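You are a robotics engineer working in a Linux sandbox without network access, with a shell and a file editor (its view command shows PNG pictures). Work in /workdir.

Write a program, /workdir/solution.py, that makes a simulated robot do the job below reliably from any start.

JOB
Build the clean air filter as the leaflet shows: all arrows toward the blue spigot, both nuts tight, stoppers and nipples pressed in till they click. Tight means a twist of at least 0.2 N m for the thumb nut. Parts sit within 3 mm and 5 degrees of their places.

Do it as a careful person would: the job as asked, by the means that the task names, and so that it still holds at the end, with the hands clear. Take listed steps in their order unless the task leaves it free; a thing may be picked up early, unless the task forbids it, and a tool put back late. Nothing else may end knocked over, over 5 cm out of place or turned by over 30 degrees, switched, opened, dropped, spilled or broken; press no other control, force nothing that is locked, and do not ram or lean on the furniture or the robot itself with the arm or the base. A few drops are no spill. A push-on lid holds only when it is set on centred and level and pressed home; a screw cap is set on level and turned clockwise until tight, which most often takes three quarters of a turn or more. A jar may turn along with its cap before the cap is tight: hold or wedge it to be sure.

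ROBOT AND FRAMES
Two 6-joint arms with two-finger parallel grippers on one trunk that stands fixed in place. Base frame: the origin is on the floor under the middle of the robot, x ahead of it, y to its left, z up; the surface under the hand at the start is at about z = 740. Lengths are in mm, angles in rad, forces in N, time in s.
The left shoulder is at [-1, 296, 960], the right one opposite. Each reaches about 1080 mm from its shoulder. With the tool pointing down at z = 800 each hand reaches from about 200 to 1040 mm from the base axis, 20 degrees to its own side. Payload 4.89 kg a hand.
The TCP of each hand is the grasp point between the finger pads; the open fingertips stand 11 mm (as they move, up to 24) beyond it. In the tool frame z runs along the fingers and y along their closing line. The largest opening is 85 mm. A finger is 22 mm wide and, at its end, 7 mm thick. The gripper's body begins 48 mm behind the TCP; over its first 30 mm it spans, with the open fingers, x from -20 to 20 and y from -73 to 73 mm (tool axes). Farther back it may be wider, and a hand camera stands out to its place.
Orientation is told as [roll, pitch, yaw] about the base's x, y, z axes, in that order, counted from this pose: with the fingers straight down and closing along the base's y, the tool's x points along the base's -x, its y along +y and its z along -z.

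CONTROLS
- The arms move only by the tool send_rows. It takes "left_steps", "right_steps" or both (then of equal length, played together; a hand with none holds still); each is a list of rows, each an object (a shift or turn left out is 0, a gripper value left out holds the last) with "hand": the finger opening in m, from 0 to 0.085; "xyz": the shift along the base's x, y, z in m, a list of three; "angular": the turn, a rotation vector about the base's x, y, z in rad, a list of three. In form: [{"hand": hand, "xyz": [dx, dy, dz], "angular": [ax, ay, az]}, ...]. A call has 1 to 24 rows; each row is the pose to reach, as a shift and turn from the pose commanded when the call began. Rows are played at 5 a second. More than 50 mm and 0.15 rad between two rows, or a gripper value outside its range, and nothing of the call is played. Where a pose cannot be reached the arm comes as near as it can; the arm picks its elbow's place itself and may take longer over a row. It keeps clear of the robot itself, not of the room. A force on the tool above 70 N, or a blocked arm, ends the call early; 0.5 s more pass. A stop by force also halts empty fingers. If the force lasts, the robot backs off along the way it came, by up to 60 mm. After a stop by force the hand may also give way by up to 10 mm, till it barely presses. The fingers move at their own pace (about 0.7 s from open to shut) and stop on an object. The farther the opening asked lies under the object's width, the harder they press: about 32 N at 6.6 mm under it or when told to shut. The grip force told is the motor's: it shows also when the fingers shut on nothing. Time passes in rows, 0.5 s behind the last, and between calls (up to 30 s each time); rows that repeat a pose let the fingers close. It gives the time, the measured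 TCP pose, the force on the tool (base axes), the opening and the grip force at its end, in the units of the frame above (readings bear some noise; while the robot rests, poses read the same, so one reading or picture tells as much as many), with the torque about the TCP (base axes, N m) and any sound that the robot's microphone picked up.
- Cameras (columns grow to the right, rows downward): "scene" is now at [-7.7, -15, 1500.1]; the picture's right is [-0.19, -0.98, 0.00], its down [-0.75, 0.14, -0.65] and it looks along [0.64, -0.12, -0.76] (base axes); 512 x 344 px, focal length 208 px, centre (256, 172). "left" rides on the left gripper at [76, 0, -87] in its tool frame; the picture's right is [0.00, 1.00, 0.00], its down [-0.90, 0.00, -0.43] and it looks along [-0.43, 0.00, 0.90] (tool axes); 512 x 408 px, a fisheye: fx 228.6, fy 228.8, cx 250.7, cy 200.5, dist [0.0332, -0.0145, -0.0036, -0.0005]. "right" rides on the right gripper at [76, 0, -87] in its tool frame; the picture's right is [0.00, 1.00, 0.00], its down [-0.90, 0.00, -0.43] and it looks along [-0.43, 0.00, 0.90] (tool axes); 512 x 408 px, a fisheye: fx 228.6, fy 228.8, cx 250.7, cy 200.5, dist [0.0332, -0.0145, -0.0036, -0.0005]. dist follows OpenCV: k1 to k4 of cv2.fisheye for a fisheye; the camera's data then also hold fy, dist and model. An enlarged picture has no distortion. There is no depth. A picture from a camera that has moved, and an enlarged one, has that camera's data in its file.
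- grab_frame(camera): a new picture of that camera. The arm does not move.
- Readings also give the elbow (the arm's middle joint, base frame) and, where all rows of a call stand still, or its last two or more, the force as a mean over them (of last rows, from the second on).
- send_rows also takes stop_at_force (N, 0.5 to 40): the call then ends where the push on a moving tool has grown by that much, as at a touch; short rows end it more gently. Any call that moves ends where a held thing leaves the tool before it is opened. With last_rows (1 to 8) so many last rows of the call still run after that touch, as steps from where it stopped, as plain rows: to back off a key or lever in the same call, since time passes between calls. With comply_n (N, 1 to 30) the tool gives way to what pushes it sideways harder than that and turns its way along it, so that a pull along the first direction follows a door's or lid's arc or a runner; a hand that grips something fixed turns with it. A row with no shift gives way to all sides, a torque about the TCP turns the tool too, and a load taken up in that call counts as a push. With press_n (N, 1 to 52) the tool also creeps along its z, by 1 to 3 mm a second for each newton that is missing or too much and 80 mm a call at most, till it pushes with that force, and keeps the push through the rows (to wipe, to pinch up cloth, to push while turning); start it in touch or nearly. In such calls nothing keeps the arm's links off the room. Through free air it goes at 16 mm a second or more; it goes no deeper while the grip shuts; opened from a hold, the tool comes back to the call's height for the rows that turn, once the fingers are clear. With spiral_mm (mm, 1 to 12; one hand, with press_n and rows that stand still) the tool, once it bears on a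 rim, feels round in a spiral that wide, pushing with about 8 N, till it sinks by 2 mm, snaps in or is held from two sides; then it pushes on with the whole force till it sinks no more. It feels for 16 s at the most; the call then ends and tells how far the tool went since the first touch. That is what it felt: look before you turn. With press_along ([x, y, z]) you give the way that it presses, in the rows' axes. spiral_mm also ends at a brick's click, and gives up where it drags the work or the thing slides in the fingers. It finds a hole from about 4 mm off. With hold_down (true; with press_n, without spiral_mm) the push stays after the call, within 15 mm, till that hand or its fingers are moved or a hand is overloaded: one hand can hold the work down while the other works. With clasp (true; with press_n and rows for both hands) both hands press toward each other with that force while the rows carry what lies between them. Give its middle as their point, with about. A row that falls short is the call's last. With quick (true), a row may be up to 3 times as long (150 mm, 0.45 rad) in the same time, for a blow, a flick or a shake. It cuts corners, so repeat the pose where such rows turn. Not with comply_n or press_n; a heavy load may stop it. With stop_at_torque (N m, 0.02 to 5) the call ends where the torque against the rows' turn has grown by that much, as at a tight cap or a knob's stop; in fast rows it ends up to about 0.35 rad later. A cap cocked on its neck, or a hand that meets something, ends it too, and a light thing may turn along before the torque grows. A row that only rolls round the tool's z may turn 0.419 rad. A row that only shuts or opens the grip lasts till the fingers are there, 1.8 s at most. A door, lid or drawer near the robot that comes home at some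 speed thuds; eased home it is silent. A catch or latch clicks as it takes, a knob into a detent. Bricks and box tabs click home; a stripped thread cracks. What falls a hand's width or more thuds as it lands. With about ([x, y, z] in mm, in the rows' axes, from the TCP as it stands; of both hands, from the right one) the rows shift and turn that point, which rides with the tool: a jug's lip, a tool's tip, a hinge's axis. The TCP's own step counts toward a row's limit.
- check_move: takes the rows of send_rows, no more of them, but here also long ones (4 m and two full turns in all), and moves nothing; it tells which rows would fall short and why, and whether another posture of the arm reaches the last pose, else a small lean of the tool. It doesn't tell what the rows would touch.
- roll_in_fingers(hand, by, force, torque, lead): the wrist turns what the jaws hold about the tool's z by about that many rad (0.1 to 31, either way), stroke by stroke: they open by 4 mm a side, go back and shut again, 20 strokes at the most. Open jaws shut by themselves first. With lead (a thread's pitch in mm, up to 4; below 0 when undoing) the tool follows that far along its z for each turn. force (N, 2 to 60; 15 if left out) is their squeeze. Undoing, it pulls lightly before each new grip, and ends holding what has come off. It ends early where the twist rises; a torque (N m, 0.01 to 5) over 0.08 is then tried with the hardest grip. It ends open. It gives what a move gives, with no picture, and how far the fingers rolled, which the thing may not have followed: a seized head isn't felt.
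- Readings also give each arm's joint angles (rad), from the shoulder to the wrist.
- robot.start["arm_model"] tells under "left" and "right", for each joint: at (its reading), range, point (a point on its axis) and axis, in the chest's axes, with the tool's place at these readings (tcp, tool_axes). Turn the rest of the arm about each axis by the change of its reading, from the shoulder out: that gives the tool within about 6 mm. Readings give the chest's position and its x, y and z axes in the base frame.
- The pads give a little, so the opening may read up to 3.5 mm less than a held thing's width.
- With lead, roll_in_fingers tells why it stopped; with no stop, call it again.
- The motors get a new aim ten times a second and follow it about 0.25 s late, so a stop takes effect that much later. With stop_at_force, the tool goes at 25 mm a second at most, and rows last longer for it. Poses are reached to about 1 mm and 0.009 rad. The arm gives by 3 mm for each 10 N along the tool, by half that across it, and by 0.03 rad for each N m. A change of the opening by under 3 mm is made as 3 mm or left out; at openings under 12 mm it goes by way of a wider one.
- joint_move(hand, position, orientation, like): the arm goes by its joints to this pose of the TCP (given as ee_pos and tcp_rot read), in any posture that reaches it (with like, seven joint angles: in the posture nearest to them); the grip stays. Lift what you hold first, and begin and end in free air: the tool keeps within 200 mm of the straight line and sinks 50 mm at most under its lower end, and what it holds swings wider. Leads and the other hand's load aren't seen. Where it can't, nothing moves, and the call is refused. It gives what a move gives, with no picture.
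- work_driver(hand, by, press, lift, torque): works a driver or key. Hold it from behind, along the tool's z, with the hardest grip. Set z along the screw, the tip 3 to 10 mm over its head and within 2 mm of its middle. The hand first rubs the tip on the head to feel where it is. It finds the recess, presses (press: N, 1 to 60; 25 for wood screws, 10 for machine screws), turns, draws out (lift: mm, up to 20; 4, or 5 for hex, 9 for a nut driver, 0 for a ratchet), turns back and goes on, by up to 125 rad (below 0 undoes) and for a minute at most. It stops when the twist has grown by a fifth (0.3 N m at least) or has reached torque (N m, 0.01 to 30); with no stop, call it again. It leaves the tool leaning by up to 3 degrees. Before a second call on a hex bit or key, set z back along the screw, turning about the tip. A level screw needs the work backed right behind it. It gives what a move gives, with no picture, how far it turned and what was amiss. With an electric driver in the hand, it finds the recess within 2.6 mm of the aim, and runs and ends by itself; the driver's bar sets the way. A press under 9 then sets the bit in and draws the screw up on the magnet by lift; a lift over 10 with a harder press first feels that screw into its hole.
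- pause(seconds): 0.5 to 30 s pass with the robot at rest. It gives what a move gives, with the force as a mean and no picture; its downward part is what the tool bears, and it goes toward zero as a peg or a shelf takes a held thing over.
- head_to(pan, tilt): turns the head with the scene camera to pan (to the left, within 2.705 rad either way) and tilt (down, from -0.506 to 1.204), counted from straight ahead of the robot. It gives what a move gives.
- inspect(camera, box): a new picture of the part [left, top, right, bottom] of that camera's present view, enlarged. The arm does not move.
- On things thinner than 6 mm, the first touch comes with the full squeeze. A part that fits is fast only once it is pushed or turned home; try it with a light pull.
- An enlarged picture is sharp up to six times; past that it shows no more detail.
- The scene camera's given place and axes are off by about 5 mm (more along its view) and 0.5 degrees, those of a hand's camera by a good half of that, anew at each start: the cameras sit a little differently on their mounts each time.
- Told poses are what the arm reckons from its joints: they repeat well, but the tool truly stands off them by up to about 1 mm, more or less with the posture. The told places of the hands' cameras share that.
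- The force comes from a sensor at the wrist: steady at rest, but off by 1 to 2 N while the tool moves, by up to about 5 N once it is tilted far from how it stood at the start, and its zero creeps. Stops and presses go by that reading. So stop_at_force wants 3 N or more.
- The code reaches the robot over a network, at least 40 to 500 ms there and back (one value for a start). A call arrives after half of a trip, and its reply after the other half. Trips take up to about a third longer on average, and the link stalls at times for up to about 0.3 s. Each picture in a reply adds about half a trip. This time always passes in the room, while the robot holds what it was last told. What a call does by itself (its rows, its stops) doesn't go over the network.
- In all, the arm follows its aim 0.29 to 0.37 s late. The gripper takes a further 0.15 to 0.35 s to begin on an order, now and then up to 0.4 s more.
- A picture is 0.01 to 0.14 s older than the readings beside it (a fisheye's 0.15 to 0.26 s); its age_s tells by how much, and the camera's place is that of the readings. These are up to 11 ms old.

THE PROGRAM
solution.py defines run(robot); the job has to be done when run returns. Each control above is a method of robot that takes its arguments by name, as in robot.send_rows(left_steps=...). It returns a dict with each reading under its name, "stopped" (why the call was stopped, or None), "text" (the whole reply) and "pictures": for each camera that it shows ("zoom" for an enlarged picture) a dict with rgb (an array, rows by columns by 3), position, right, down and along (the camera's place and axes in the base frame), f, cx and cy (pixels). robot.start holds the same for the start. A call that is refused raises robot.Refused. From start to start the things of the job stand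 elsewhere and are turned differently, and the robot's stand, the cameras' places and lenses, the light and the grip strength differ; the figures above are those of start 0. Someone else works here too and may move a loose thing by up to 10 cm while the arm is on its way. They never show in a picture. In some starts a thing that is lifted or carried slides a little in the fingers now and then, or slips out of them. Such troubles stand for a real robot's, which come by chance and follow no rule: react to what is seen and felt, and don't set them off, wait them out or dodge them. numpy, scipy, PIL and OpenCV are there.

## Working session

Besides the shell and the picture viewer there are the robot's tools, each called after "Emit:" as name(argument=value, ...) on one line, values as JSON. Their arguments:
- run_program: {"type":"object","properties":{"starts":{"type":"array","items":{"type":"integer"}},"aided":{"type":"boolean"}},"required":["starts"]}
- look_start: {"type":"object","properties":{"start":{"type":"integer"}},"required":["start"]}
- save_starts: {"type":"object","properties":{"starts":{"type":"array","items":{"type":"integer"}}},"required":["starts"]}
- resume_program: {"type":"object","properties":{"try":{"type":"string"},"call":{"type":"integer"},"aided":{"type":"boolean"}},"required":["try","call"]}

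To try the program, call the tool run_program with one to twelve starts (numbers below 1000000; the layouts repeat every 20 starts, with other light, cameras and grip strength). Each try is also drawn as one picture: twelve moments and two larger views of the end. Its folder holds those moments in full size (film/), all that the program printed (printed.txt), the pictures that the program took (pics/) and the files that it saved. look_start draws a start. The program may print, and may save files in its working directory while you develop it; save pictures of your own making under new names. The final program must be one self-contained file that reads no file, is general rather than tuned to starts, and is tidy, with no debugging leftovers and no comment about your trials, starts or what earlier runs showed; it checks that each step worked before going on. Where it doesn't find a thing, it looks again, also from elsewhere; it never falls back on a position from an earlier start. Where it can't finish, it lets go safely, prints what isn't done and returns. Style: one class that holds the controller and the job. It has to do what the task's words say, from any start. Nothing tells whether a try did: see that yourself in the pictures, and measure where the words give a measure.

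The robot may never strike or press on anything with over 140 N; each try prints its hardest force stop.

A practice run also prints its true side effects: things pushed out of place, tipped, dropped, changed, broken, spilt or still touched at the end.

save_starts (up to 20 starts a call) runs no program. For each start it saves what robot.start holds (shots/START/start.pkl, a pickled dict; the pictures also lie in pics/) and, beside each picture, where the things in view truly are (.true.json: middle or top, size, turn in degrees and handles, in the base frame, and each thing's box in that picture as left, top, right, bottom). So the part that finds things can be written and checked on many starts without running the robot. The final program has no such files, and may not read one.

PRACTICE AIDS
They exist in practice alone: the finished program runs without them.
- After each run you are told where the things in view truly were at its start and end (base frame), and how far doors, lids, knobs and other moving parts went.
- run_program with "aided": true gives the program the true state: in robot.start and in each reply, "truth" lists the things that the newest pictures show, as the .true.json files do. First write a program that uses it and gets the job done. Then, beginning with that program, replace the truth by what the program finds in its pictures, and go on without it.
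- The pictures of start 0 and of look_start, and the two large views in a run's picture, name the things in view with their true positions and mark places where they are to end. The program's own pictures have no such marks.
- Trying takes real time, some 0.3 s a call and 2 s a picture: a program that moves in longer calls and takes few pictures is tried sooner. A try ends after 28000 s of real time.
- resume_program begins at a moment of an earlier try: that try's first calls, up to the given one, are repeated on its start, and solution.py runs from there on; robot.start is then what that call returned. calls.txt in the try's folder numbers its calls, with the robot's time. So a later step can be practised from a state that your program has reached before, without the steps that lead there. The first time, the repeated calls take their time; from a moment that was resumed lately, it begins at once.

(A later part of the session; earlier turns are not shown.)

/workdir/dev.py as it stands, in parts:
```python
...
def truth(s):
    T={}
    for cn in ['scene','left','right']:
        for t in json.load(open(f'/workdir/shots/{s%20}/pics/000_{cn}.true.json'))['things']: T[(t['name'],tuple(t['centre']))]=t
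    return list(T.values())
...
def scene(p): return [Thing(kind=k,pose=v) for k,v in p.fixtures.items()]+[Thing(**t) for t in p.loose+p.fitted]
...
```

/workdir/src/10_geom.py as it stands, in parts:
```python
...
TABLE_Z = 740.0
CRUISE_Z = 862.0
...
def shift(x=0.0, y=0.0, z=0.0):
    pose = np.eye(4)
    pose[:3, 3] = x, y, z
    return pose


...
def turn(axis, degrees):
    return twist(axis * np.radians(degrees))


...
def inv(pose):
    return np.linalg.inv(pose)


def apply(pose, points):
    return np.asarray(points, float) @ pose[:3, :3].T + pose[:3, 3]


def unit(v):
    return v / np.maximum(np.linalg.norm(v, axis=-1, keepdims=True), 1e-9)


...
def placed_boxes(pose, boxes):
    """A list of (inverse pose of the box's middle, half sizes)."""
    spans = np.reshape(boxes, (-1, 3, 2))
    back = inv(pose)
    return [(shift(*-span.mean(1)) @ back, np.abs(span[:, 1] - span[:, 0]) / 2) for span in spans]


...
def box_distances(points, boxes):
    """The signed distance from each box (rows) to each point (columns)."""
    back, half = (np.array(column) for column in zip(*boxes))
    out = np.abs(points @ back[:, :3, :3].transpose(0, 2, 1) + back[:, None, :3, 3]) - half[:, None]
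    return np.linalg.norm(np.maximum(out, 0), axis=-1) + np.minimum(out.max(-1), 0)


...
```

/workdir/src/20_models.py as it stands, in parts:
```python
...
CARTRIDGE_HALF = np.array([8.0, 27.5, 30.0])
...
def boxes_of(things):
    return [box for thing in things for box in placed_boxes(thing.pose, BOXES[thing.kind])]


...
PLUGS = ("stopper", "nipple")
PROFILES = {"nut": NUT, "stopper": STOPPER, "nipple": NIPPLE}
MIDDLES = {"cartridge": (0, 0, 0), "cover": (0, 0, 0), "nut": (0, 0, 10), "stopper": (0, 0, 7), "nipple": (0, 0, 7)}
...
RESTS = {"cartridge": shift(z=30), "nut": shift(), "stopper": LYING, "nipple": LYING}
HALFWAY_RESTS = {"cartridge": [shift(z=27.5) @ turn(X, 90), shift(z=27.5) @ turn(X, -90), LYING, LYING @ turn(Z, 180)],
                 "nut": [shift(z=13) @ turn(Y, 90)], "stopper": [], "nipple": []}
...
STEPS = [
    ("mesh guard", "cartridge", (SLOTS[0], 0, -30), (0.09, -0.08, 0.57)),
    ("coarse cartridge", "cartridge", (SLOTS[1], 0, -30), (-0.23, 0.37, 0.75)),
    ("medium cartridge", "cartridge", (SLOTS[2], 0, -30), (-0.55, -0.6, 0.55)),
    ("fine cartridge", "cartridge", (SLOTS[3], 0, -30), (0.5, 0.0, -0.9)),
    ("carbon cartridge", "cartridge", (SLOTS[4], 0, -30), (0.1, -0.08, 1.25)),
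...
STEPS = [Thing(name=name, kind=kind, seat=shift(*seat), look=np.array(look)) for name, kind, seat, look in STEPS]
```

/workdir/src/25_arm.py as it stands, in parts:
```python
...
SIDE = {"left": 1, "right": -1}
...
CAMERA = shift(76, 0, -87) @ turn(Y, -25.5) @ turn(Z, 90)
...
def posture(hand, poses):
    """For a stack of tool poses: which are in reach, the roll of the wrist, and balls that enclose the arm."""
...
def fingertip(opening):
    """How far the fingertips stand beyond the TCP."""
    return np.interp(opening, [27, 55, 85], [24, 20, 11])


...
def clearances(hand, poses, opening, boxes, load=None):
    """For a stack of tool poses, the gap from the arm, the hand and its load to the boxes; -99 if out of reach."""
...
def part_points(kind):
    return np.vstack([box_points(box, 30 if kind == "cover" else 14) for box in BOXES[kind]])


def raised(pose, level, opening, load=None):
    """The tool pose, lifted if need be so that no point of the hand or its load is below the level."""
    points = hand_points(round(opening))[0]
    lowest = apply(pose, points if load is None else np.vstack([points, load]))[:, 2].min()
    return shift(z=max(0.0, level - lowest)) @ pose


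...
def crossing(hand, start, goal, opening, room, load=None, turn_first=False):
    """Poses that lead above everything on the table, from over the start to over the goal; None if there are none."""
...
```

```bash
cd /workdir && cat dbg.py dev.py t4.py t5.py t8.py main_plain.py main_drop.py; ls runs; nproc
```

```text
import pickle as _pk, time as _time, traceback as _tb
np.set_printoptions(precision=2,suppress=True,linewidth=170)
def heading(v): return np.degrees(np.arctan2(v[1],v[0]))
def desc(T): return 'None' if T is None else f'({T[0,3]:.1f},{T[1,3]:.1f},{T[2,3]:.1f}) yaw {heading(T[:3,0]):.1f} up {np.round(T[:3,2],3)}'
_STD=('time_s','left_','right_','chest','head pan','truth')
class _Rob:
    def __init__(s,r,log): s._r=r; s._log=log; s.start=r.start; s.Refused=r.Refused; s.n=0; s.truth=None
    def __getattr__(s,k):
        f=getattr(s._r,k)
        def g(**a):
            r=f(**a); s.n+=1
            if r.get('pictures') and 'truth' in r: s.truth=r['truth']
            return r
        return g
class Dbg(FilterBuilder):
    n=0
    def __init__(s,robot):
        s.log=open('log.txt','w',buffering=1); super().__init__(_Rob(robot,None))
    def p(s,*a): print(*a,file=s.log)
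    def call(s,control,**a):
        r=super().call(control,**a)
        ex=[l[:300] for l in s.state['text'].split('\n') if l and not l.startswith(_STD) and 'joints allow' not in l and 'hardest' not in l and 'as was asked' not in l]
        if ex: s.p(f'   #{s.robot.n} t{s.state["time_s"]} {control}',ex)
        return r
    def snap(s,hand,point=None,radius=None):
        p=super().snap(hand,point,radius); s.n+=1
        d=dict(vars(p),rgb=p.rgb.astype('u1'),fields={},hand=hand,point=point,radius=radius,tool=s.tool(hand),t=s.state['time_s'],
               fixtures={k:v.pose for k,v in s.fixtures.items()},held=s.held and (s.held.part.kind,s.held.grip),opening=s.opening(hand),
               loose=[dict(vars(t)) for t in s.loose],fitted=[dict(vars(t)) for t in s.fitted],truth=s.robot.truth,call=s.robot.n,mount=dict(s.mount))
        _pk.dump(d,open(f'p{s.n:03d}.pkl','wb')); p.n=s.n
        return p
    def calibrate(s,hand):
        super().calibrate(hand); m=s.mount[hand]
        s.p('calibrated',hand,m[:3,3],np.degrees(rotvec_between(np.eye(4),m)),desc(s.fixtures['housing'].pose),desc(s.fixtures['block'].pose),'t',s.state['time_s'])
    def find_room(s):
        super().find_room()
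        for k,v in s.fixtures.items(): s.p(k,desc(v.pose))
        if LEAFLET: s.snap('right',apply(s.fixtures['leaflet'].pose,(0,0,150)),230)
    def note(s,what,kind,val,T,T0):
        d=(T-T0)[:3,3]; r=np.degrees(rotvec_between(T0,T))
        s.p(f'  [{s.n}] #{s.robot.n} t{s.state["time_s"]:.0f} {what} {kind} {val:.2f} d {d} r {r}', f"F {s.state[s.active+'_wrist_force']} z {T[2,3]:.1f}" if what in('insert','press','roll') else '')
    def plan(s,part,step):
        t=_time.process_time(); p=super().plan(part,step); g=part.pose@p.grasp.pose
        s.p(f'PLAN {step.name} at {part.pose[:2,3]} {p.hand} w{p.grasp.width} o{p.grasp.opening} tilt {np.degrees(np.arccos(min(1,-g[2,2]))):.0f} cam {"high" if g[2,0]>0.01 else "low"} cost {p.cost:.1f}', 'direct' if p.seated else f'relay {p.target[:2,3]}', f'{_time.process_time()-t:.1f}s #{s.robot.n}')
        return p
    def survey(s):
        super().survey(); nm={id(p):st.name for st,p in s.named_parts()}
        s.p('SURVEY t',s.state['time_s'],f'[{s.n}]','; '.join(f"{nm.get(id(p),'?'+p.kind)[:7]} {p.pose[0,3]:.0f},{p.pose[1,3]:.0f} {p.score:.2f}" for p in s.loose))
    def trouble(s,step,trouble):
        super().trouble(step,trouble); s.snap(s.active)
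        s.p(f'TROUBLE [{s.n}] #{s.robot.n} t{s.state["time_s"]} {step.name}: {trouble}; tool {desc(s.tool(s.active))} w {s.opening(s.active)}')
import glob,pickle,json,time
import numpy as np, cv2
from PIL import Image
_src=''.join(open(f).read() for f in sorted(glob.glob('/workdir/src/[1-8]*.py'))); open('/workdir/v/all.py','w').write(_src); exec(compile(_src,'/workdir/v/all.py','exec'))
np.set_printoptions(precision=2,suppress=True,linewidth=160)
def mk(p): return picture_of(p)
def LP(f): return mk(pickle.load(open(f,'rb')))
def LJ(f):
    p={k:(np.array(v) if isinstance(v,list) else v) for k,v in json.load(open(f+'.json')).items()}; p['rgb']=np.array(Image.open(f+'.png').convert('RGB')); return mk(p)
def toolpose(r,h):
    T=shift(*r[h+'_ee_pos']); T[:3,:3]=Rotation.from_euler('xyz',r[h+'_tcp_rot']).as_matrix(); return T@TOOL_DOWN
def startpics(s):
    st=pickle.load(open(f'/workdir/shots/{s}/start.pkl','rb'))
    return [picture_of(st['pictures'][h],tool=toolpose(st,h)) for h in ('left','right')],st
def truth(s):
    T={}
    for cn in ['scene','left','right']:
        for t in json.load(open(f'/workdir/shots/{s%20}/pics/000_{cn}.true.json'))['things']: T[(t['name'],tuple(t['centre']))]=t
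    return list(T.values())
def overlay(pic,items,k=2,gamma=.7):
    im=(255*(cv2.resize(pic.rgb.astype('f4'),None,fx=k,fy=k,interpolation=cv2.INTER_CUBIC).clip(0,255)/255)**gamma).astype('u1')
    for it in items:
        e,T=it[:2]; e=EDGES[e] if isinstance(e,str) else e
        if T is None: continue
        rows=visible_edges(pic,e,T)
        if not len(rows): continue
        uv=(draw_edges(pic,rows,T)[0]+.5)*k-.5
        for q in uv: cv2.circle(im,(int(round(q[0])),int(round(q[1]))),0 if k<2 else 1,(0,255,0),-1)
        if len(it)>2: cv2.putText(im,it[2],(int(uv[:,0].min()),int(uv[:,1].min())-3),0,.45,(255,255,0))
    return im
def sheet(ims,n,out='/workdir/v/a.png'):
    h=max(i.shape[0] for i in ims); w=max(i.shape[1] for i in ims)
    M=np.zeros((h*((len(ims)+n-1)//n),w*n,3),'u1')
    for k,i in enumerate(ims): M[(k//n)*h:(k//n)*h+i.shape[0],(k%n)*w:(k%n)*w+i.shape[1]]=i
    Image.fromarray(M).save(out)
def desc(T): return 'None' if T is None else f'({T[0,3]:.2f},{T[1,3]:.2f},{T[2,3]:.2f}) yaw {heading(T[:3,0]):.2f} up {np.round(T[:3,2],3)}'
def RP(run,n):
    d=pickle.load(open(f'/workdir/runs/{run}/p{n:03d}.pkl','rb')); d['rgb']=d['rgb'].astype('f4'); return Thing(**d)
def RPS(run): return [RP(run,int(f[-7:-4])) for f in sorted(glob.glob(f'/workdir/runs/{run}/p???.pkl'))]
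def heading(v): return np.degrees(np.arctan2(v[1],v[0]))
_G={}
def grounds(run):
    if run not in _G:
        g={}
        for n in range(3,16):
            p=RP0(run,n)
            if p.radius is None and p.fixtures: g.setdefault(p.hand,[]).append(table_colour(p,p.fixtures['table'],boxes_of(Thing(kind=k,pose=v) for k,v in p.fixtures.items() if k!='table')))
        _G[run]={h:np.nanmedian(v,0) for h,v in g.items()}
    return _G[run]
RP0=RP
def RP(run,n):
    p=RP0(run,n)
    if not hasattr(p,'ground'): p.ground=grounds(run)[p.hand]
    return p
def scene(p): return [Thing(kind=k,pose=v) for k,v in p.fixtures.items()]+[Thing(**t) for t in p.loose+p.fitted]
def records(run):
    for l in open(f'/workdir/runs/{run}/log.txt'):
        if l.startswith('DROP'):
            w=l.split('[')[0].split(); a,b=int(w[-2]),int(w[-1]); name=' '.join(w[1:-2])
            yield name,[RP(run,n) for n in range(b,a-1,-1)]
from dev import *
import sys
for run in sys.argv[1:]:
    s=int(run.split('start')[1]); tr=truth(s); ims=[]; allp=[]
    for p in RPS(run):
        if p.radius!=180: continue
        fix=p.fixtures; boxes=[b for k in ('housing','leaflet') for b in placed_boxes(fix[k],BOXES[k])]
        t0=time.time(); D=find_parts(p,p.point,220,table_colour(p,fix['table'],boxes),boxes); dt=time.time()-t0
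        allp+=D
        ims.append(overlay(p,[(d.kind,d.pose,f'{d.kind[:3]}{d.score:.2f}') for d in D],1))
    for d in distinct(allp):
        ctr=apply(d.pose,(0,0,{'stopper':3,'nipple':10.5,'nut':7.5}.get(d.kind,0)))
        b=min(tr,key=lambda t:np.linalg.norm(ctr-t['centre'])); e=ctr-b['centre']; ok=np.linalg.norm(e)<3
        st=min((x for x in STEPS if x.kind==d.kind),key=lambda x:unlikeness(d.look,x))
        print(f'{st.name[:12]:12s}',b['name'][:8] if ok else '--------',f'{d.score:.2f}',d.look,f'{unlikeness(d.look,st):.2f}',e[:2] if ok else ctr[:2], f"{(heading(d.pose[:3,0 if d.kind=='cartridge' else 2])-b['yaw']+180)%360-180:.0f}" if ok else '')
    print(len(allp),dt)
sheet(ims,4)
from dev import *
import sys
TAB={0:(750,-135),1:(752,-78),2:(750,-129),3:(700,-80),4:(801,-82),5:(752,-130),6:(750,-80),7:(748,-76),8:(802,-132),9:(751,-185),10:(708,-79),11:(652,-180),12:(653,-178),13:(651,-176),14:(751,-76),15:(798,-77),16:(751,-79),17:(752,-131),18:(802,-80),19:(750,-79)}
LF={0:(122,48,-2),1:(94,-99,3),2:(105,-52,2),3:(111,48,-7),5:(95,73,2),7:(94,86,2),8:(100,43,-6),9:(92,-8,-5),10:(110,43,0),12:(132,-18,0),13:(102,-81,6),15:(114,39,-2),16:(106,55,-6),19:(107,18,-1)}
NAME={'housing cover':'cover','blanking stopper':'stopper'}
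for s in map(int,sys.argv[1:]):
    tab=shift(*TAB[s],740); lf=LF.get(s,(125,0,0))
    things=[Thing(kind='table',pose=tab),Thing(kind='leaflet',pose=tab@shift(lf[0],lf[1],4)@turn(Z,lf[2])@turn(Y,29)),Thing(kind='block',pose=tab@shift(-157,0,16)@turn(Z,90))]
    if s==12: things[-1].pose=shift(494,-201,756)@turn(Z,-86.3)
    loose=[]; nip=['red nipple','blue nipple']
    for t in truth(s):
        n=NAME.get(t['name'],t['name']); T=shift(*t['centre'])@turn(Z,t['yaw'])
        if n=='filter housing': H=shift(z=25)@T; things.append(Thing(kind='housing',pose=H)); continue
        if n=='pressure nipple': n=nip.pop()
        k=[x.kind for x in STEPS if x.name==n][0]
        T={'cartridge':T,'cover':shift(z=-7)@T,'nut':shift(z=-7)@T,'stopper':T@turn(Z,180)@turn(Y,90)@shift(z=-3),'nipple':T@turn(Y,90)@shift(z=-10.5)}[k]
        loose.append(Thing(kind=k,pose=T,name=n))
    act='left'; out=[]; t0=time.time()
    for st in STEPS:
        c=[p for p in loose if p.name==st.name]; seat=H@st.seat
        if c:
            p=c[0]; loose=[q for q in loose if q is not p]
            boxes=[b for t in things+loose for b in placed_boxes(t.pose,BOXES[t.kind])]
            room=boxes_of(things[:2])+placed_boxes(tab,[(-350,350,-500,500,0,108)]); pk=possible_picks(p.kind,p.pose,boxes,act); pl=best_transfer(p.kind,pk,spins(st.kind,seat),boxes,room,True); tag=''
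            if not pl: pl=best_relay(p.kind,pk,spins(st.kind,seat),boxes,room,free_spots(tab,boxes,p.pose[:3,3])); tag='RELAY'
            if not pl: pk=possible_picks(p.kind,p.pose,boxes,act,True); pl=best_relay(p.kind,pk,spins(st.kind,seat),boxes,room,free_spots(tab,boxes,p.pose[:3,3])); tag='CRAMP'
            if pl:
                act=pl.hand; g=p.pose@pl.grasp.pose
                (tag or pl.cost>7) and out.append(f"{st.name[:4]}:{tag}w{pl.grasp.width}{pl.hand[0]}{np.degrees(np.arccos(min(1,-g[2,2]))):.0f}/{pl.cost:.0f}")
            else: out.append(f'{st.name[:4]}:NONE{p.pose[:2,3].round()}')
        things.append(Thing(kind=st.kind,pose=seat))
    print(s,' '.join(out),f'{time.time()-t0:.0f}s',flush=True)
from dev import *
import sys
TN={'stopper':'blanking stopper','red nipple':'pressure nipple','blue nipple':'pressure nipple'}
def centre(f): return apply(f.pose,(0,0,{'stopper':3,'nipple':10.5,'nut':7.5}.get(f.kind,0)))
small=sys.argv[1]=='s'; out=[]
for run in sys.argv[2:]:
    run='012_start'+run
    for name,pics in records(run):
        step=[s for s in STEPS if s.name==name][0]; kind=step.kind
        if (kind!='cartridge')!=small: continue
        top=pics[0]; things=scene(top)
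        t=[t for t in top.truth if t['name']==TN.get(name,name) and in_view(top,np.array([t['centre']]))[0] and not any(k.kind==kind and np.linalg.norm(centre(k)-t['centre'])<4 for k in things)]
        if not t: continue
        t=t[0]; c=np.array(t['centre'])
        t0=time.time(); F=find_fallen(pics,step,top.point,things)
        cs=np.array([x['centre'] for x in top.truth])
        good=[f for f in F if np.linalg.norm(centre(f)-c)<2.5]; bad=[f for f in F if np.linalg.norm(centre(f)-cs,axis=1).min()>2.5]
        out.append((run,name,good,things,F))
        print(f'{run[9:]:2s} [{int(top.call)}] {name[:6]}',c,t['tilt'],'GOOD',[f'{f.score:.2f} tilt {np.degrees(np.arccos(f.pose[2,2])):.0f} unl {unlikeness(f.look,step):.2f}' for f in good[:1]],'BAD',[f'{f.score:.2f} {np.linalg.norm(centre(f)-cs,axis=1).min():.0f}' for f in bad[:2]],f'{time.time()-t0:.0f}s',flush=True)
pickle.dump(out,open(f'v/fallen_{"_".join(sys.argv[1:])}.pkl','wb'))
LEAFLET=True
def run(robot):
    b=Dbg(robot)
    try: b.build()
    except Exception: b.p(_tb.format_exc()); print(_tb.format_exc()[-400:])
    b.p('END t',b.state['time_s'],'fitted',len(b.fitted))
LEAFLET=False
def run(robot):
    b=Dbg(robot); rng=np.random.default_rng(int(abs(robot.start['left_ee_pos'][0]*10+robot.start['pictures']['left']['rgb'][200,250].sum())))
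    try:
        b.find_room()
        for hand in SIDE: b.calibrate(hand)
        b.last_seen=apply(b.fixtures["table"].pose,(-230,-360,0)); b.survey()
        pairs=[(s,p) for s,p in b.named_parts() if s.kind!='cover']; H=b.fixtures['housing'].pose
        order=[pairs[i] for i in rng.permutation(len(pairs))]
        order=[x for x in order if x[0].kind=='cartridge'][:7]+[x for x in order if x[0].kind!='cartridge'][:4]
        for step,part in order:
            try:
                picks=possible_picks(part.kind,part.pose,b.obstacles(part),b.active)
                if not picks: continue
                b.plan=lambda part,step,p=picks[0]: Thing(hand=p.hand,grasp=p.grasp)
                b.pick_up(part,step); hand=b.held.hand
                front=np.sign(apply(inv(H),(0,0,0))[1]); r=rng.random()
                v=rng.uniform(-25,25) if r<.3 else front*rng.uniform(60,130) if r<.7 else -front*rng.uniform(60,90) if r<.8 else front*rng.uniform(130,220)
                pt=apply(H,(rng.uniform(-190,190),v,0)); a=rng.uniform(0,2*np.pi); d=np.array([np.cos(a),np.sin(a),0])*rng.uniform(10,35)
                T=raised(shift(pt[0]-3*d[0],pt[1]-3*d[1],800)@turn(Z,rng.uniform(-120,120))@TOOL_DOWN,CRUISE_Z,16,b.load(hand))
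                b.travel(hand,T); b.held=None
                b.play(hand,[shift(*(d*k))@T for k in range(1,6)],60)
                pt[2]=770; pt[:2]+=rng.uniform(-30,30,2); n0=b.n
                for yaws,leans in (((0,30,-30),(30,15)),((120,90,150),(30,15)),((-120,-90,-150),(30,15)),(range(-135,181,45),(0,))):
                    for lean in leans:
                        h=b.go_view(pt,300,yaws=yaws,leans=[lean])
                        if h: b.snap(h,pt,130); break
                b.p('DROP',step.name,n0+1,b.n,pt)
            except (RuntimeError,robot.Refused) as e:
                b.p('ERR',step.name,e); b.rise(b.active,40)
                if b.held: b.let_go(30)
    except Exception: b.p(_tb.format_exc()); print(_tb.format_exc()[-400:])
    b.p('END t',b.state['time_s'])
002_start0
003_start0
004_start0
005_start0
006_start0
007_start0
008_start14
009_start0
009_start13
009_start3
010_start0
011_start0
011_start1
011_start10
011_start118
011_start25
011_start48
011_start72
011_start96
012_start11
012_start16
012_start19
012_start2
012_start4
012_start5
012_start7
012_start9
2
```

```bash
cd /workdir && sed -n '/^def route/,$p' v/src_v2/25_arm.py; grep -h -E "TROUBLE|ERR" runs/011_*/log.txt | cut -c1-200 | head -70
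```

```text
def route(hand, start, goal, opening, room, load=None):
    """Rows that lead straight up, across above everything on the table, and straight down; None if there are none."""
    hub = np.array([500, -50 + 190 * SIDE[hand], 1050])
    for level in (CRUISE_Z, CRUISE_Z + 70, CRUISE_Z + 160):
        first, last = (raised(pose, level, opening, load) for pose in (start, goal))
        needed = min(8.0, clearances(hand, np.array([first, last]), opening, room, load).min() - 2)
        straight = [raised(upright(pose), level, opening, load) for pose in (first, last)]
        drawn_in = [shift(*(hub - pose[:3, 3])) @ pose for pose in (first, *straight, last)]
        for detour in ([], straight, drawn_in[3:], drawn_in[:1], drawn_in) if needed > -6 else ():
            stops = [start, first, *detour, last, goal]
            legs = [sweep(hand, a, b) for a, b in zip(stops, stops[1:])]
            if all(clearances(hand, leg, opening, room, load).min() > needed for leg in legs[1:-1]):
                moving = [leg for leg, a in zip(legs, stops) if distance(a, leg[-1]) + degrees_between(a, leg[-1]) > 0.5]
                return [pose for leg in moving for pose in (*leg, leg[-1])] + [goal]
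    return None

TROUBLE [50] #171 t340.7 safety cartridge: it slipped out of the fingers; tool (673.7,-449.8,834.8) yaw -49.9 up [-0. -0. -1.] w 0.0
TROUBLE [75] #273 t908.2 stopper: the fingers did not close on it; tool (475.1,-354.9,766.6) yaw 128.5 up [ 0.4  -0.51 -0.76] w 29.9
TROUBLE [79] #280 t917.8 stopper: it does not stand in its hole; tool (716.2,-13.1,894.8) yaw -150.8 up [-0.  0. -1.] w 0.0
TROUBLE [83] #287 t924.5 stopper: it does not stand in its hole; tool (714.8,-12.9,895.8) yaw -150.3 up [ 0.01  0.01 -1.  ] w 0.0
TROUBLE [87] #294 t930.5 stopper: it does not stand in its hole; tool (714.4,-13.1,895.6) yaw -150.6 up [ 0.  0. -1.] w 0.0
TROUBLE [118] #402 t1096.7 stopper: it would not go in; tool (705.0,-29.0,846.0) yaw 111.3 up [ 0.27 -0.76 -0.59] w 15.6
TROUBLE [123] #416 t1124.3 stopper: it does not stand in its hole; tool (714.3,-49.8,894.5) yaw 149.9 up [ 0.  0. -1.] w 0.0
TROUBLE [127] #423 t1131.2 stopper: it does not stand in its hole; tool (713.8,-49.8,895.3) yaw 149.7 up [ 0.01 -0.01 -1.  ] w 0.0
TROUBLE [131] #430 t1137.3 stopper: it does not stand in its hole; tool (714.5,-49.1,895.2) yaw 149.7 up [ 0.  0. -1.] w 0.0
TROUBLE [135] #437 t1143.4 stopper: it does not stand in its hole; tool (714.2,-49.5,894.9) yaw 149.9 up [ 0.  0. -1.] w 0.0
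TROUBLE [139] #444 t1150.3 stopper: it does not stand in its hole; tool (713.9,-49.3,895.0) yaw 150.2 up [ 0. -0. -1.] w 0.0
TROUBLE [143] #451 t1156.4 stopper: it does not stand in its hole; tool (713.5,-49.6,895.4) yaw 149.9 up [ 0.01  0.   -1.  ] w 0.0
TROUBLE [147] #458 t1163.2 stopper: it does not stand in its hole; tool (713.8,-49.0,895.3) yaw 150.1 up [ 0. -0. -1.] w 0.0
TROUBLE [151] #465 t1169.4 stopper: it does not stand in its hole; tool (714.2,-49.4,895.2) yaw 149.6 up [ 0. -0. -1.] w 0.0
TROUBLE [155] #472 t1176.2 stopper: it does not stand in its hole; tool (713.9,-49.8,895.1) yaw 150.2 up [ 0.  0. -1.] w 0.0
TROUBLE [75] #280 t840.8 stopper: the fingers did not close on it; tool (427.1,-119.7,766.5) yaw -85.2 up [ 0.05 -0.64 -0.77] w 29.9
TROUBLE [79] #287 t848.9 stopper: it does not stand in its hole; tool (697.5,-3.3,894.8) yaw -150.6 up [ 0.  0. -1.] w 0.0
TROUBLE [89] #328 t925.6 stopper: it is no longer where it was; tool (400.7,-426.9,844.4) yaw 179.8 up [-0.26 -0.   -0.96] w 49.7
TROUBLE [93] #335 t933.9 stopper: it does not stand in its hole; tool (698.2,-193.9,894.9) yaw 179.6 up [ 0.  0. -1.] w 0.0
TROUBLE [97] #342 t939.7 stopper: it does not stand in its hole; tool (697.3,-193.8,895.2) yaw 179.4 up [ 0.01 -0.   -1.  ] w 0.0
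TROUBLE [101] #349 t945.5 stopper: it does not stand in its hole; tool (697.8,-193.6,895.2) yaw 179.7 up [-0.  0. -1.] w 0.0
TROUBLE [105] #356 t951.3 stopper: it does not stand in its hole; tool (697.5,-193.2,895.2) yaw 179.6 up [ 0.  0. -1.] w 0.0
TROUBLE [109] #363 t957.1 stopper: it does not stand in its hole; tool (697.9,-193.2,894.8) yaw 179.9 up [-0.  0. -1.] w 0.0
TROUBLE [113] #370 t962.4 stopper: it does not stand in its hole; tool (697.2,-193.5,895.0) yaw 179.7 up [ 0.  0. -1.] w 0.0
TROUBLE [117] #377 t968.2 stopper: it does not stand in its hole; tool (697.5,-193.7,895.6) yaw 179.5 up [ 0.01 -0.   -1.  ] w 0.0
TROUBLE [121] #384 t974.0 stopper: it does not stand in its hole; tool (697.1,-193.7,895.0) yaw 179.6 up [ 0.  0. -1.] w 0.0
TROUBLE [125] #391 t979.2 stopper: it does not stand in its hole; tool (697.5,-193.3,894.7) yaw 179.5 up [ 0. -0. -1.] w 0.0
TROUBLE [80] #308 t946.6 stopper: it is no longer where it was; tool (358.5,-316.1,843.3) yaw -166.7 up [-0.63 -0.14 -0.77] w 50.3
TROUBLE [84] #315 t954.6 stopper: it does not stand in its hole; tool (636.5,-200.8,895.2) yaw 178.2 up [ 0.01 -0.   -1.  ] w 0.0
TROUBLE [88] #330 t975.6 stopper: it did not click; tool (637.1,-201.1,859.6) yaw 178.2 up [ 0.    0.01 -1.  ] w 0.0
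TROUBLE [92] #337 t981.0 stopper: it does not stand in its hole; tool (637.1,-200.5,895.1) yaw 178.4 up [ 0.  0. -1.] w 0.0
TROUBLE [96] #344 t987.3 stopper: it does not stand in its hole; tool (636.6,-200.5,895.5) yaw 178.4 up [ 0.01  0.   -1.  ] w 0.0
TROUBLE [100] #351 t993.6 stopper: it does not stand in its hole; tool (636.2,-201.1,895.0) yaw 178.4 up [ 0. -0. -1.] w 0.0
TROUBLE [104] #358 t999.3 stopper: it does not stand in its hole; tool (635.9,-201.1,895.5) yaw 178.5 up [-0. -0. -1.] w 0.0
TROUBLE [113] #375 t1027.8 stopper: it is no longer where it was; tool (359.1,-317.5,843.6) yaw -167.0 up [-0.62 -0.15 -0.77] w 50.0
TROUBLE [117] #382 t1035.2 stopper: it does not stand in its hole; tool (636.7,-200.9,895.1) yaw 178.4 up [-0.   -0.01 -1.  ] w 0.0
TROUBLE [126] #399 t1063.9 stopper: it is no longer where it was; tool (359.4,-317.8,843.8) yaw -168.3 up [-0.63 -0.13 -0.76] w 50.0
TROUBLE [73] #275 t850.6 stopper: no way to take it was found; tool (678.3,-132.6,841.8) yaw -179.2 up [-0.    0.01 -1.  ] w 50.5
TROUBLE [77] #282 t861.1 stopper: it does not stand in its hole; tool (750.3,34.6,894.9) yaw -150.6 up [-0.  0. -1.] w 0.0
TROUBLE [88] #307 t915.3 stopper: no way to take it was found; tool (776.5,-414.6,1034.3) yaw 135.3 up [ 0.18 -0.18 -0.96] w 85.3
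TROUBLE [92] #314 t927.4 stopper: it does not stand in its hole; tool (751.4,34.8,896.1) yaw -150.5 up [ 0. -0. -1.] w 0.0
TROUBLE [103] #339 t981.5 stopper: no way to take it was found; tool (776.4,-414.6,1034.3) yaw 134.9 up [ 0.18 -0.18 -0.97] w 85.3
TROUBLE [107] #346 t993.9 stopper: it does not stand in its hole; tool (751.3,35.2,895.2) yaw -150.3 up [-0. -0. -1.] w 0.0
TROUBLE [118] #371 t1048.2 stopper: no way to take it was found; tool (776.3,-414.5,1034.7) yaw 134.8 up [ 0.18 -0.18 -0.97] w 84.8
TROUBLE [122] #378 t1060.8 stopper: it does not stand in its hole; tool (750.8,34.9,895.3) yaw -150.3 up [ 0.  0. -1.] w 0.0
TROUBLE [133] #403 t1115.3 stopper: no way to take it was found; tool (776.6,-414.7,1034.7) yaw 134.9 up [ 0.18 -0.18 -0.97] w 85.3
TROUBLE [137] #410 t1127.6 stopper: it does not stand in its hole; tool (750.6,34.7,895.2) yaw -150.3 up [-0.  0. -1.] w 0.0
TROUBLE [68] #245 t601.0 thumb nut: the fingers did not close on it; tool (427.4,-69.1,768.1) yaw -149.8 up [ 0. -0. -1.] w 40.1
TROUBLE [91] #352 t959.5 stopper: it has slid too far in the fingers; tool (664.6,-230.4,967.5) yaw 146.1 up [ 0.82 -0.52 -0.26] w 16.1
TROUBLE [96] #367 t982.0 stopper: it does not stand in its hole; tool (701.3,-252.9,895.2) yaw 177.9 up [ 0.  0. -1.] w 0.0
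TROUBLE [100] #374 t986.9 stopper: it does not stand in its hole; tool (701.9,-253.5,895.0) yaw 177.9 up [ 0.01 -0.   -1.  ] w 0.0
TROUBLE [104] #381 t991.8 stopper: it does not stand in its hole; tool (701.7,-252.8,895.6) yaw 177.8 up [ 0.01 -0.   -1.  ] w 0.0
TROUBLE [108] #388 t997.3 stopper: it does not stand in its hole; tool (701.0,-253.6,894.5) yaw 177.5 up [ 0.01  0.   -1.  ] w 0.0
TROUBLE [112] #395 t1002.8 stopper: it does not stand in its hole; tool (701.6,-253.0,894.5) yaw 177.9 up [ 0.01  0.   -1.  ] w 0.0
TROUBLE [116] #402 t1008.4 stopper: it does not stand in its hole; tool (701.4,-252.7,895.5) yaw 177.9 up [ 0. -0. -1.] w 0.0
TROUBLE [120] #409 t1013.3 stopper: it does not stand in its hole; tool (702.1,-253.3,895.1) yaw 178.0 up [ 0. -0. -1.] w 0.0
TROUBLE [124] #416 t1018.8 stopper: it does not stand in its hole; tool (701.4,-253.2,895.1) yaw 178.0 up [-0. -0. -1.] w 0.0
TROUBLE [128] #423 t1023.7 stopper: it does not stand in its hole; tool (702.0,-253.3,895.1) yaw 177.8 up [-0. -0. -1.] w 0.0
TROUBLE [77] #298 t962.9 stopper: it has slid too far in the fingers; tool (694.1,-26.4,968.1) yaw 171.1 up [ 0.95 -0.15 -0.26] w 16.0
TROUBLE [84] #322 t1009.8 stopper: it has slid too far in the fingers; tool (692.9,-26.8,968.2) yaw 170.9 up [ 0.95 -0.17 -0.26] w 15.7
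TROUBLE [91] #344 t1054.1 stopper: it has slid too far in the fingers; tool (693.5,-25.4,967.9) yaw 170.0 up [ 0.95 -0.15 -0.27] w 16.0
TROUBLE [96] #358 t1081.0 stopper: it does not stand in its hole; tool (736.3,-33.4,895.5) yaw -149.5 up [-0.  0. -1.] w 0.0
TROUBLE [102] #374 t1108.3 stopper: it has slid too far in the fingers; tool (692.5,-26.0,967.6) yaw 171.4 up [ 0.95 -0.15 -0.26] w 15.7
TROUBLE [107] #390 t1138.0 stopper: it does not stand in its hole; tool (735.5,-32.6,895.0) yaw -149.3 up [ 0.01  0.   -1.  ] w 0.0
TROUBLE [113] #405 t1164.5 stopper: it has slid too far in the fingers; tool (692.4,-26.6,967.8) yaw 170.3 up [ 0.95 -0.15 -0.26] w 15.7
TROUBLE [118] #421 t1194.0 stopper: it does not stand in its hole; tool (735.7,-33.1,894.9) yaw -149.5 up [ 0.  0. -1.] w 0.0
TROUBLE [124] #436 t1219.9 stopper: it has slid too far in the fingers; tool (692.7,-27.0,968.6) yaw 171.1 up [ 0.95 -0.16 -0.26] w 15.7
TROUBLE [129] #455 t1258.3 stopper: the fingers did not close on it; tool (732.9,118.7,767.1) yaw -70.6 up [ 0.09 -0.24 -0.97] w 30.1
TROUBLE [32] #93 t194.1 medium cartridge: stopped in row 15 (right hand): the held thing left the tool; the commanded pose is now the measured one; tool (605.8,-156.6,926.3) yaw 173.1 up [-0.  0. -1.]
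TROUBLE [61] #154 t346.1 medium cartridge: it was not found; tool (404.3,-562.9,1033.9) yaw -134.8 up [-0.  0. -1.] w 85.1
```

```bash
cd /workdir && cp main_plain.py main.py && cat > src/45_grasps.py <<'EOF'
# ---------------------------------------------------------------- grasps

TILTS = (0, 15, -15, 30, -30, 40, -40, 50, -50)


def holds_of(kind, pose, cramped):
    """Lines to close the jaws along, each with the width, a cost, a point to aim at and how far to go beyond it.

    In cramped places a part is also taken askew or off centre, which is good only for moving it out.
    """
    axes, middle = pose[:3, :3].T, apply(pose, MIDDLES[kind])
    holds = []
    if kind == "cover":
        holds.append((axes[0], 36, 0, apply(pose, 22 * Z), 18))
    elif kind == "cartridge":
        for across, half, cost in zip(axes, CARTRIDGE_HALF, (0, 3, 3)):
            up = unit(Z - across[2] * across)
            rise = (CARTRIDGE_HALF / np.abs(axes @ up + 1e-9)).min()
            holds.append((across, 2 * half, cost, middle + up * max(rise - 10, 0), 9))
    else:
        (bottom, _), *_, (top, _) = PROFILES[kind]
        width, depth = (26, 5.5) if kind == "nut" else (16, 7)
        rims = [(pose @ turn(Z, a))[:3, 1] for a in range(0, 180, 20)]
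        holds += [(across, width, 0, middle, depth) for across in rims]
        holds.append((axes[2], top - bottom, 5, apply(pose, (top + bottom) / 2 * Z), depth))
    holds = [hold for hold in holds if abs(hold[0][2]) < 0.6]
    if not cramped or (kind in PROFILES and abs(axes[2, 2]) > 0.8):
        return holds
    offsets, skews = ((-16, 0, 16), (0,)) if kind == "cartridge" else ((-5, 0, 5), range(-39, 40, 13))
    return [(turn(Z, skew)[:3, :3] @ across, width + abs(skew) / 8, cost + abs(skew) / 8 + bool(offset),
             aim + offset * unit(np.cross(Z, across)), depth)
            for (across, width, cost, aim, depth), offset, skew in product(holds, offsets, skews)
            if width == 16 or abs(skew) < 15]


def grasps_of(kind, pose, cramped=False):
    """Ways to grasp a part that rests at the pose: the tool's pose in the part's frame, and what each costs."""
    if kind == "cover":
        pose = np.eye(4)
    floor = apply(pose, part_points(kind))[:, 2].min() + (10 if kind == "cover" else 1)
    grasps = []
    for (across, width, cost, aim, depth), tilt in product(holds_of(kind, pose, cramped), TILTS):
        up = unit(Z - across[2] * across)
        ahead, aside = turn(across, tilt)[:3, :3] @ -up, turn(across, tilt - np.sign(tilt) * 90)[:3, :3] @ up
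        sin, cos = abs(np.sin(np.radians(tilt))), np.cos(np.radians(tilt))
        height = (aim[2] - floor - abs(across[2]) * (width / 2 + 12)) / up[2]
        deepest = min(depth, (height - 2 * sin) / cos)
        for deep in [deepest] + [deep for deep in (0.3, -2.2) if abs(tilt) >= 30 and deep < deepest]:
            tip = aim + deep * ahead + aside * max(0.0, 11 - (height - deep * cos) / max(sin, 1e-3)) * bool(tilt)
            shallow = np.interp(deep, [-2.2, 0.3, 5], [3, 1, 0])
            for flip, (gap, tight) in product((1, -1), ((14, 0), (7, 2))) if deep > -2.5 else ():
                tool = shift(*(tip - fingertip(width) * ahead))
                tool[:3, :3] = np.stack([np.cross(flip * across, ahead), flip * across, ahead], 1)
                grasps.append(Thing(pose=inv(pose) @ tool, width=width, opening=width + gap,
                                    cost=cost + abs(tilt) / 15 + shallow + tight))
    return grasps


def spins(kind, pose):
    """The poses that are as good as this one for an upright part."""
    return [pose @ turn(Z, a) for a in range(0, 360, 20)] if kind in PROFILES else [pose]


def hover_over(pose, opening):
    """The tool pose above a grasp from which the camera checks it."""
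    return raised(shift(z=30) @ pose, TABLE_Z + 78, opening)


def lookout(kind, seat, grip, opening):
    """The tool pose above a seat from which the camera sees it past the held part, and not too flatly."""
    tool, level = seat @ inv(grip), CRUISE_Z - 20 * (kind == "cartridge")
    tool = raised(shift(*-25 * tool[:2, 2]) @ tool, level, opening, apply(grip, part_points(kind)))
    return shift(z=max(0.0, seat[2, 3] + 100 - (tool @ CAMERA)[2, 3])) @ tool


def lean_cost(tool):
    lean = np.degrees(np.arccos(min(1.0, -tool[2, 2])))
    return lean / 30 + (lean / 42) ** 4 if lean < 65 else np.inf


def visit_cost(hand, pose, opening, boxes):
    """How tight it is for the hand to come straight down to the pose; infinite if it cannot."""
    if clearances(hand, pose[None], opening, boxes)[0] < 0.5:
        return np.inf
    top = raised(shift(z=70) @ pose, CRUISE_Z, opening)
    column = np.array([*(shift(z=z) @ pose for z in (6, 18, 35, 60)), top])
    gap = clearances(hand, column, opening, boxes).min()
    roll = abs(posture(hand, pose[None])[1][0])
    return np.inf if gap < 1.5 else max(0.0, 7 - gap) + 0.3 * roll


def release_cost(hand, kind, tool, width, boxes, seated):
    """Like visit_cost, for letting go of a part; a nut on its stud also needs the upright hand to turn."""
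    if not seated:
        return visit_cost(hand, shift(z=0.7) @ tool, min(width + 14, 85), boxes)
    if kind == "nut":
        circling = np.array([tool @ turn(Z, a) for a in range(0, 360, 40)])
        gaps = clearances(hand, circling, width + 12, boxes)
        if tool[2, 2] > -0.9997 or gaps[gaps > -99].min(initial=99) < 0.5:
            return np.inf
    poor_view = kind in PLUGS and tool[2, 0] < -0.3
    return visit_cost(hand, tool, width + 7, boxes) + 2 * poor_view


def possible_picks(kind, pose, scene, cramped=False):
    """The hands and grasps that might take a part from the pose; how tight they are is worked out when needed."""
    return [Thing(hand=hand, grasp=grasp, tool=pose @ grasp.pose, tightness=None,
                  cost=grasp.cost + lean_cost(pose @ grasp.pose) + 1.5 * (hand != scene.active))
            for grasp, hand in product(grasps_of(kind, pose, cramped), SIDE)]


def best_transfer(kind, picks, targets, scene, seated):
    """The best of the picks for bringing a part to one of the target poses, or None."""
    best = Thing(cost=np.inf)
    bounds = [pick.cost + lean_cost(targets[0] @ pick.grasp.pose) for pick in picks]
    for i, target in product(np.argsort(bounds), targets):
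        pick, hand, grasp = picks[i], picks[i].hand, picks[i].grasp
        if bounds[i] >= best.cost - 0.5:
            break
        if pick.tightness is None:
            pick.tightness = visit_cost(hand, pick.tool, grasp.opening, scene.boxes)
        if bounds[i] + pick.tightness < best.cost - 0.5:
            tool, grip = shift(z=4 * (seated and kind in PLUGS)) @ target @ grasp.pose, inv(grasp.pose)
            cost = bounds[i] + pick.tightness + release_cost(hand, kind, tool, grasp.width, scene.boxes, seated)
            if cost < best.cost:
                end = lookout(kind, target, grip, grasp.width) if seated else tool
                if crossing(hand, pick.tool, end, grasp.width, scene.room, apply(grip, part_points(kind))) is not None:
                    best = Thing(hand=hand, grasp=grasp, target=target, seated=seated, cost=cost)
    return best if best.cost < np.inf else None


def free_spots(table, boxes, near):
    """Places on the table with much room around them, the best first."""
    spots = apply(table, [(x, y, 0) for x, y in product(range(-290, 60, 20), range(-360, 380, 20))])
    standing = [box for box in boxes if inv(box[0])[2, 3] > TABLE_Z]
    gap = box_distances(spots + 10 * Z, standing).min(0)
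    merit = np.minimum(gap, 110) - 0.03 * np.linalg.norm(spots - near, axis=1)
    merit -= 0.05 * np.linalg.norm(spots[:, :2] - (540, -50), axis=1)
    chosen = []
    for i in np.argsort(-merit):
        if gap[i] > 42 and all(np.linalg.norm(spots[i] - spot) > 70 for spot in chosen):
            chosen.append(spots[i])
    return chosen[:6]


def best_relay(kind, picks, rests, scene, suits):
    """A transfer to a free place on the table, into one of the rests and a pose that suits; None if there is none."""
    for spot, rest in product(scene.spots, rests):
        targets = [shift(*spot) @ turn(Z, yaw) @ rest for yaw in range(0, 360, 45)]
        while targets and (plan := best_transfer(kind, picks, targets, scene, False)):
            if suits(plan.target):
                return plan
            targets = [target for target in targets if target is not plan.target]
    return None


def plan_for(kind, pose, seat, scene):
    """The next transfer that takes a part toward its seat: straight there, or first to a rest on the table."""
    def to_seat(start):
        return best_transfer(kind, possible_picks(kind, start, scene), spins(kind, seat), scene, True)

    def to_rest(start):
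        return best_relay(kind, possible_picks(kind, start, scene), [RESTS[kind]], scene, lambda laid: True)

    plan = to_seat(pose) if kind != "cartridge" or pose[2, 2] > 0.9 else None
    for cramped in () if kind == "cover" else (False, True):
        picks = possible_picks(kind, pose, scene, cramped) if plan is None else []
        plan = plan or best_relay(kind, picks, [RESTS[kind]], scene, to_seat)
        plan = plan or best_relay(kind, picks, HALFWAY_RESTS[kind], scene, to_rest)
    return plan
EOF
cat > t5.py <<'EOF'
from dev import *
import sys
TAB={0:(750,-135),1:(752,-78),2:(750,-129),3:(700,-80),4:(801,-82),5:(752,-130),6:(750,-80),7:(748,-76),8:(802,-132),9:(751,-185),10:(708,-79),11:(652,-180),12:(653,-178),13:(651,-176),14:(751,-76),15:(798,-77),16:(751,-79),17:(752,-131),18:(802,-80),19:(750,-79)}
LF={0:(122,48,-2),1:(94,-99,3),2:(105,-52,2),3:(111,48,-7),5:(95,73,2),7:(94,86,2),8:(100,43,-6),9:(92,-8,-5),10:(110,43,0),12:(132,-18,0),13:(102,-81,6),15:(114,39,-2),16:(106,55,-6),19:(107,18,-1)}
NAME={'housing cover':'cover','blanking stopper':'stopper'}
def mkscene(things,part,act):
    boxes=boxes_of(things); tab=[t for t in things if t.kind=='table'][0].pose
    room=boxes_of(t for t in things if t.kind in('table','leaflet'))+placed_boxes(tab,[(-350,350,-500,500,0,108)])
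    return Thing(boxes=boxes,room=room,active=act,spots=free_spots(tab,boxes,part[:3,3]))
def lean(T): return np.degrees(np.arccos(min(1,-T[2,2])))
def pdesc(pl,pose): 
    a,b=pose@pl.grasp.pose,pl.target@pl.grasp.pose
    return f"{'' if pl.seated else 'R'}w{pl.grasp.width:.0f}{pl.hand[0]}{lean(a):.0f}>{lean(b):.0f}{'' if lean(b)<10 else 'hi' if b[2,0]>0 else 'lo'}/{pl.cost:.0f}"
if __name__=='__main__':
  for s in map(int,sys.argv[1:]):
    tab=shift(*TAB[s],740); lf=LF.get(s,(125,0,0))
    things=[Thing(kind='table',pose=tab),Thing(kind='leaflet',pose=tab@shift(lf[0],lf[1],4)@turn(Z,lf[2])@turn(Y,29)),Thing(kind='block',pose=tab@shift(-157,0,16)@turn(Z,90))]
    if s==12: things[-1].pose=shift(494,-201,756)@turn(Z,-86.3)
    loose=[]; nip=['red nipple','blue nipple']
    for t in truth(s):
        n=NAME.get(t['name'],t['name']); T=shift(*t['centre'])@turn(Z,t['yaw'])
        if n=='filter housing': H=shift(z=25)@T; things.append(Thing(kind='housing',pose=H)); continue
        if n=='pressure nipple': n=nip.pop()
        k=[x.kind for x in STEPS if x.name==n][0]
        T={'cartridge':T,'cover':shift(z=-7)@T,'nut':shift(z=-7)@T,'stopper':T@turn(Z,180)@turn(Y,90)@shift(z=-3),'nipple':T@turn(Y,90)@shift(z=-10.5)}[k]
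        loose.append(Thing(kind=k,pose=T,name=n))
    act='left'; out=[]; t0=time.time()
    for st in STEPS:
        c=[p for p in loose if p.name==st.name]; seat=H@st.seat
        if c:
            p=c[0]; loose=[q for q in loose if q is not p]; pose=p.pose; d=[]
            for _ in range(3):
                pl=plan_for(p.kind,pose,seat,mkscene(things+loose,pose,act))
                if not pl: d.append(f'NONE{pose[:2,3].round()}'); break
                d.append(pdesc(pl,pose)); act=pl.hand; pose=pl.target
                if pl.seated: break
            if len(d)>1 or not pl or pl.cost>6: out.append(st.name[:3]+':'+'+'.join(d))
        things.append(Thing(kind=st.kind,pose=seat))
    print(s,' '.join(out),f'{time.time()-t0:.0f}s',flush=True)
EOF
export OMP_NUM_THREADS=1 OPENBLAS_NUM_THREADS=1; python --version; (timeout 550 python t5.py 0 1 2 3 4 > v/o1.txt 2>&1 & timeout 550 python t5.py 5 6 7 8 9 > v/o2.txt 2>&1; wait); cat v/o1.txt v/o2.txt
```

```text
Python 3.13.15
0 med:Rw55r15>15hi/7+w16r0>0/2 sto:w16r40>50hi/10 sto:w16r40>50lo/12 sto:w16r40>50hi/10 red:w16l30>60lo/20 blu:w16l40>50hi/10 5s
1 saf:Rw55r30>30hi/8+w16r0>0/2 flo:w16l15>15hi/7 sto:Rw16r0>0/2+w16r40>50lo/12 sto:w16r40>50hi/11 sto:w16r40>50hi/11 red:Rw37r0>0/6+w16r40>50hi/11 blu:Rw16l0>0/2+w16l40>50hi/10 8s
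2 med:w16r30>30lo/8 saf:w16r40>40lo/9 sto:w16r40>50lo/12 sto:w16r40>50hi/10 sto:w16r30>60lo/16 red:Rw16r0>0/1+w16r40>50hi/11 blu:w16r40>50hi/10 8s
3 mes:w16r30>30lo/9 sto:Rw16l0>0/0+w16l40>50hi/10 sto:Rw16l0>0/0+w16l40>50hi/11 sto:w16r30>60hi/12 red:Rw16r0>0/1+w16r40>50hi/10 blu:w16r40>50hi/10 11s
4 mes:Rw55r15>15lo/7+w16r15>15lo/5 car:Rw16r30>30hi/5+w16r15>15hi/4 sto:Rw16r0>0/2+w16r40>50hi/11 sto:w16r30>60lo/13 sto:Rw16r0>0/0+w16r40>50hi/10 red:w16r40>50hi/10 blu:w16r40>50hi/10 9s
5 mes:w16r15>15lo/6 med:w16r30>30hi/8 flo:Rw16l0>0/2+w16r0>0/4 sto:Rw16r0>0/1+w16r40>50hi/10 sto:Rw16r0>0/0+w16r40>50hi/11 sto:Rw16r25>25lo/5+w16r40>50hi/11 red:w16r40>50hi/11 blu:Rw16r0>0/1+w16r40>50hi/11 11s
6 mes:Rw55r30>30lo/10+w16r15>15lo/5 sto:w16r40>50lo/12 sto:w16r40>50hi/10 sto:Rw16r0>0/0+w16r40>50hi/11 red:w16l40>50hi/14 blu:w16l40>50hi/11 8s
7 saf:Rw16r0>0/0+w16r0>0/2 sto:w16l40>50hi/10 sto:w16l40>50hi/10 sto:w16r40>50hi/12 red:w16r40>50hi/10 blu:Rw37r30>30lo/12+w16r40>50hi/11 7s
8 med:Rw16r30>30lo/6+w16r0>0/2 saf:Rw55r30>30lo/8+w16r0>0/2 sto:Rw16r0>0/2+w16r40>50lo/12 sto:w16l30>60hi/15 sto:w16l40>50hi/10 red:Rw37l0>0/5+w16r30>60hi/13 blu:w16r40>50hi/10 13s
9 med:w16r40>40hi/9 sto:w16r40>50hi/11 sto:w16r40>50hi/10 sto:Rw16r0>0/1+w16r40>50hi/11 red:w16r40>50hi/10 blu:w16r30>60lo/15 7s
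```

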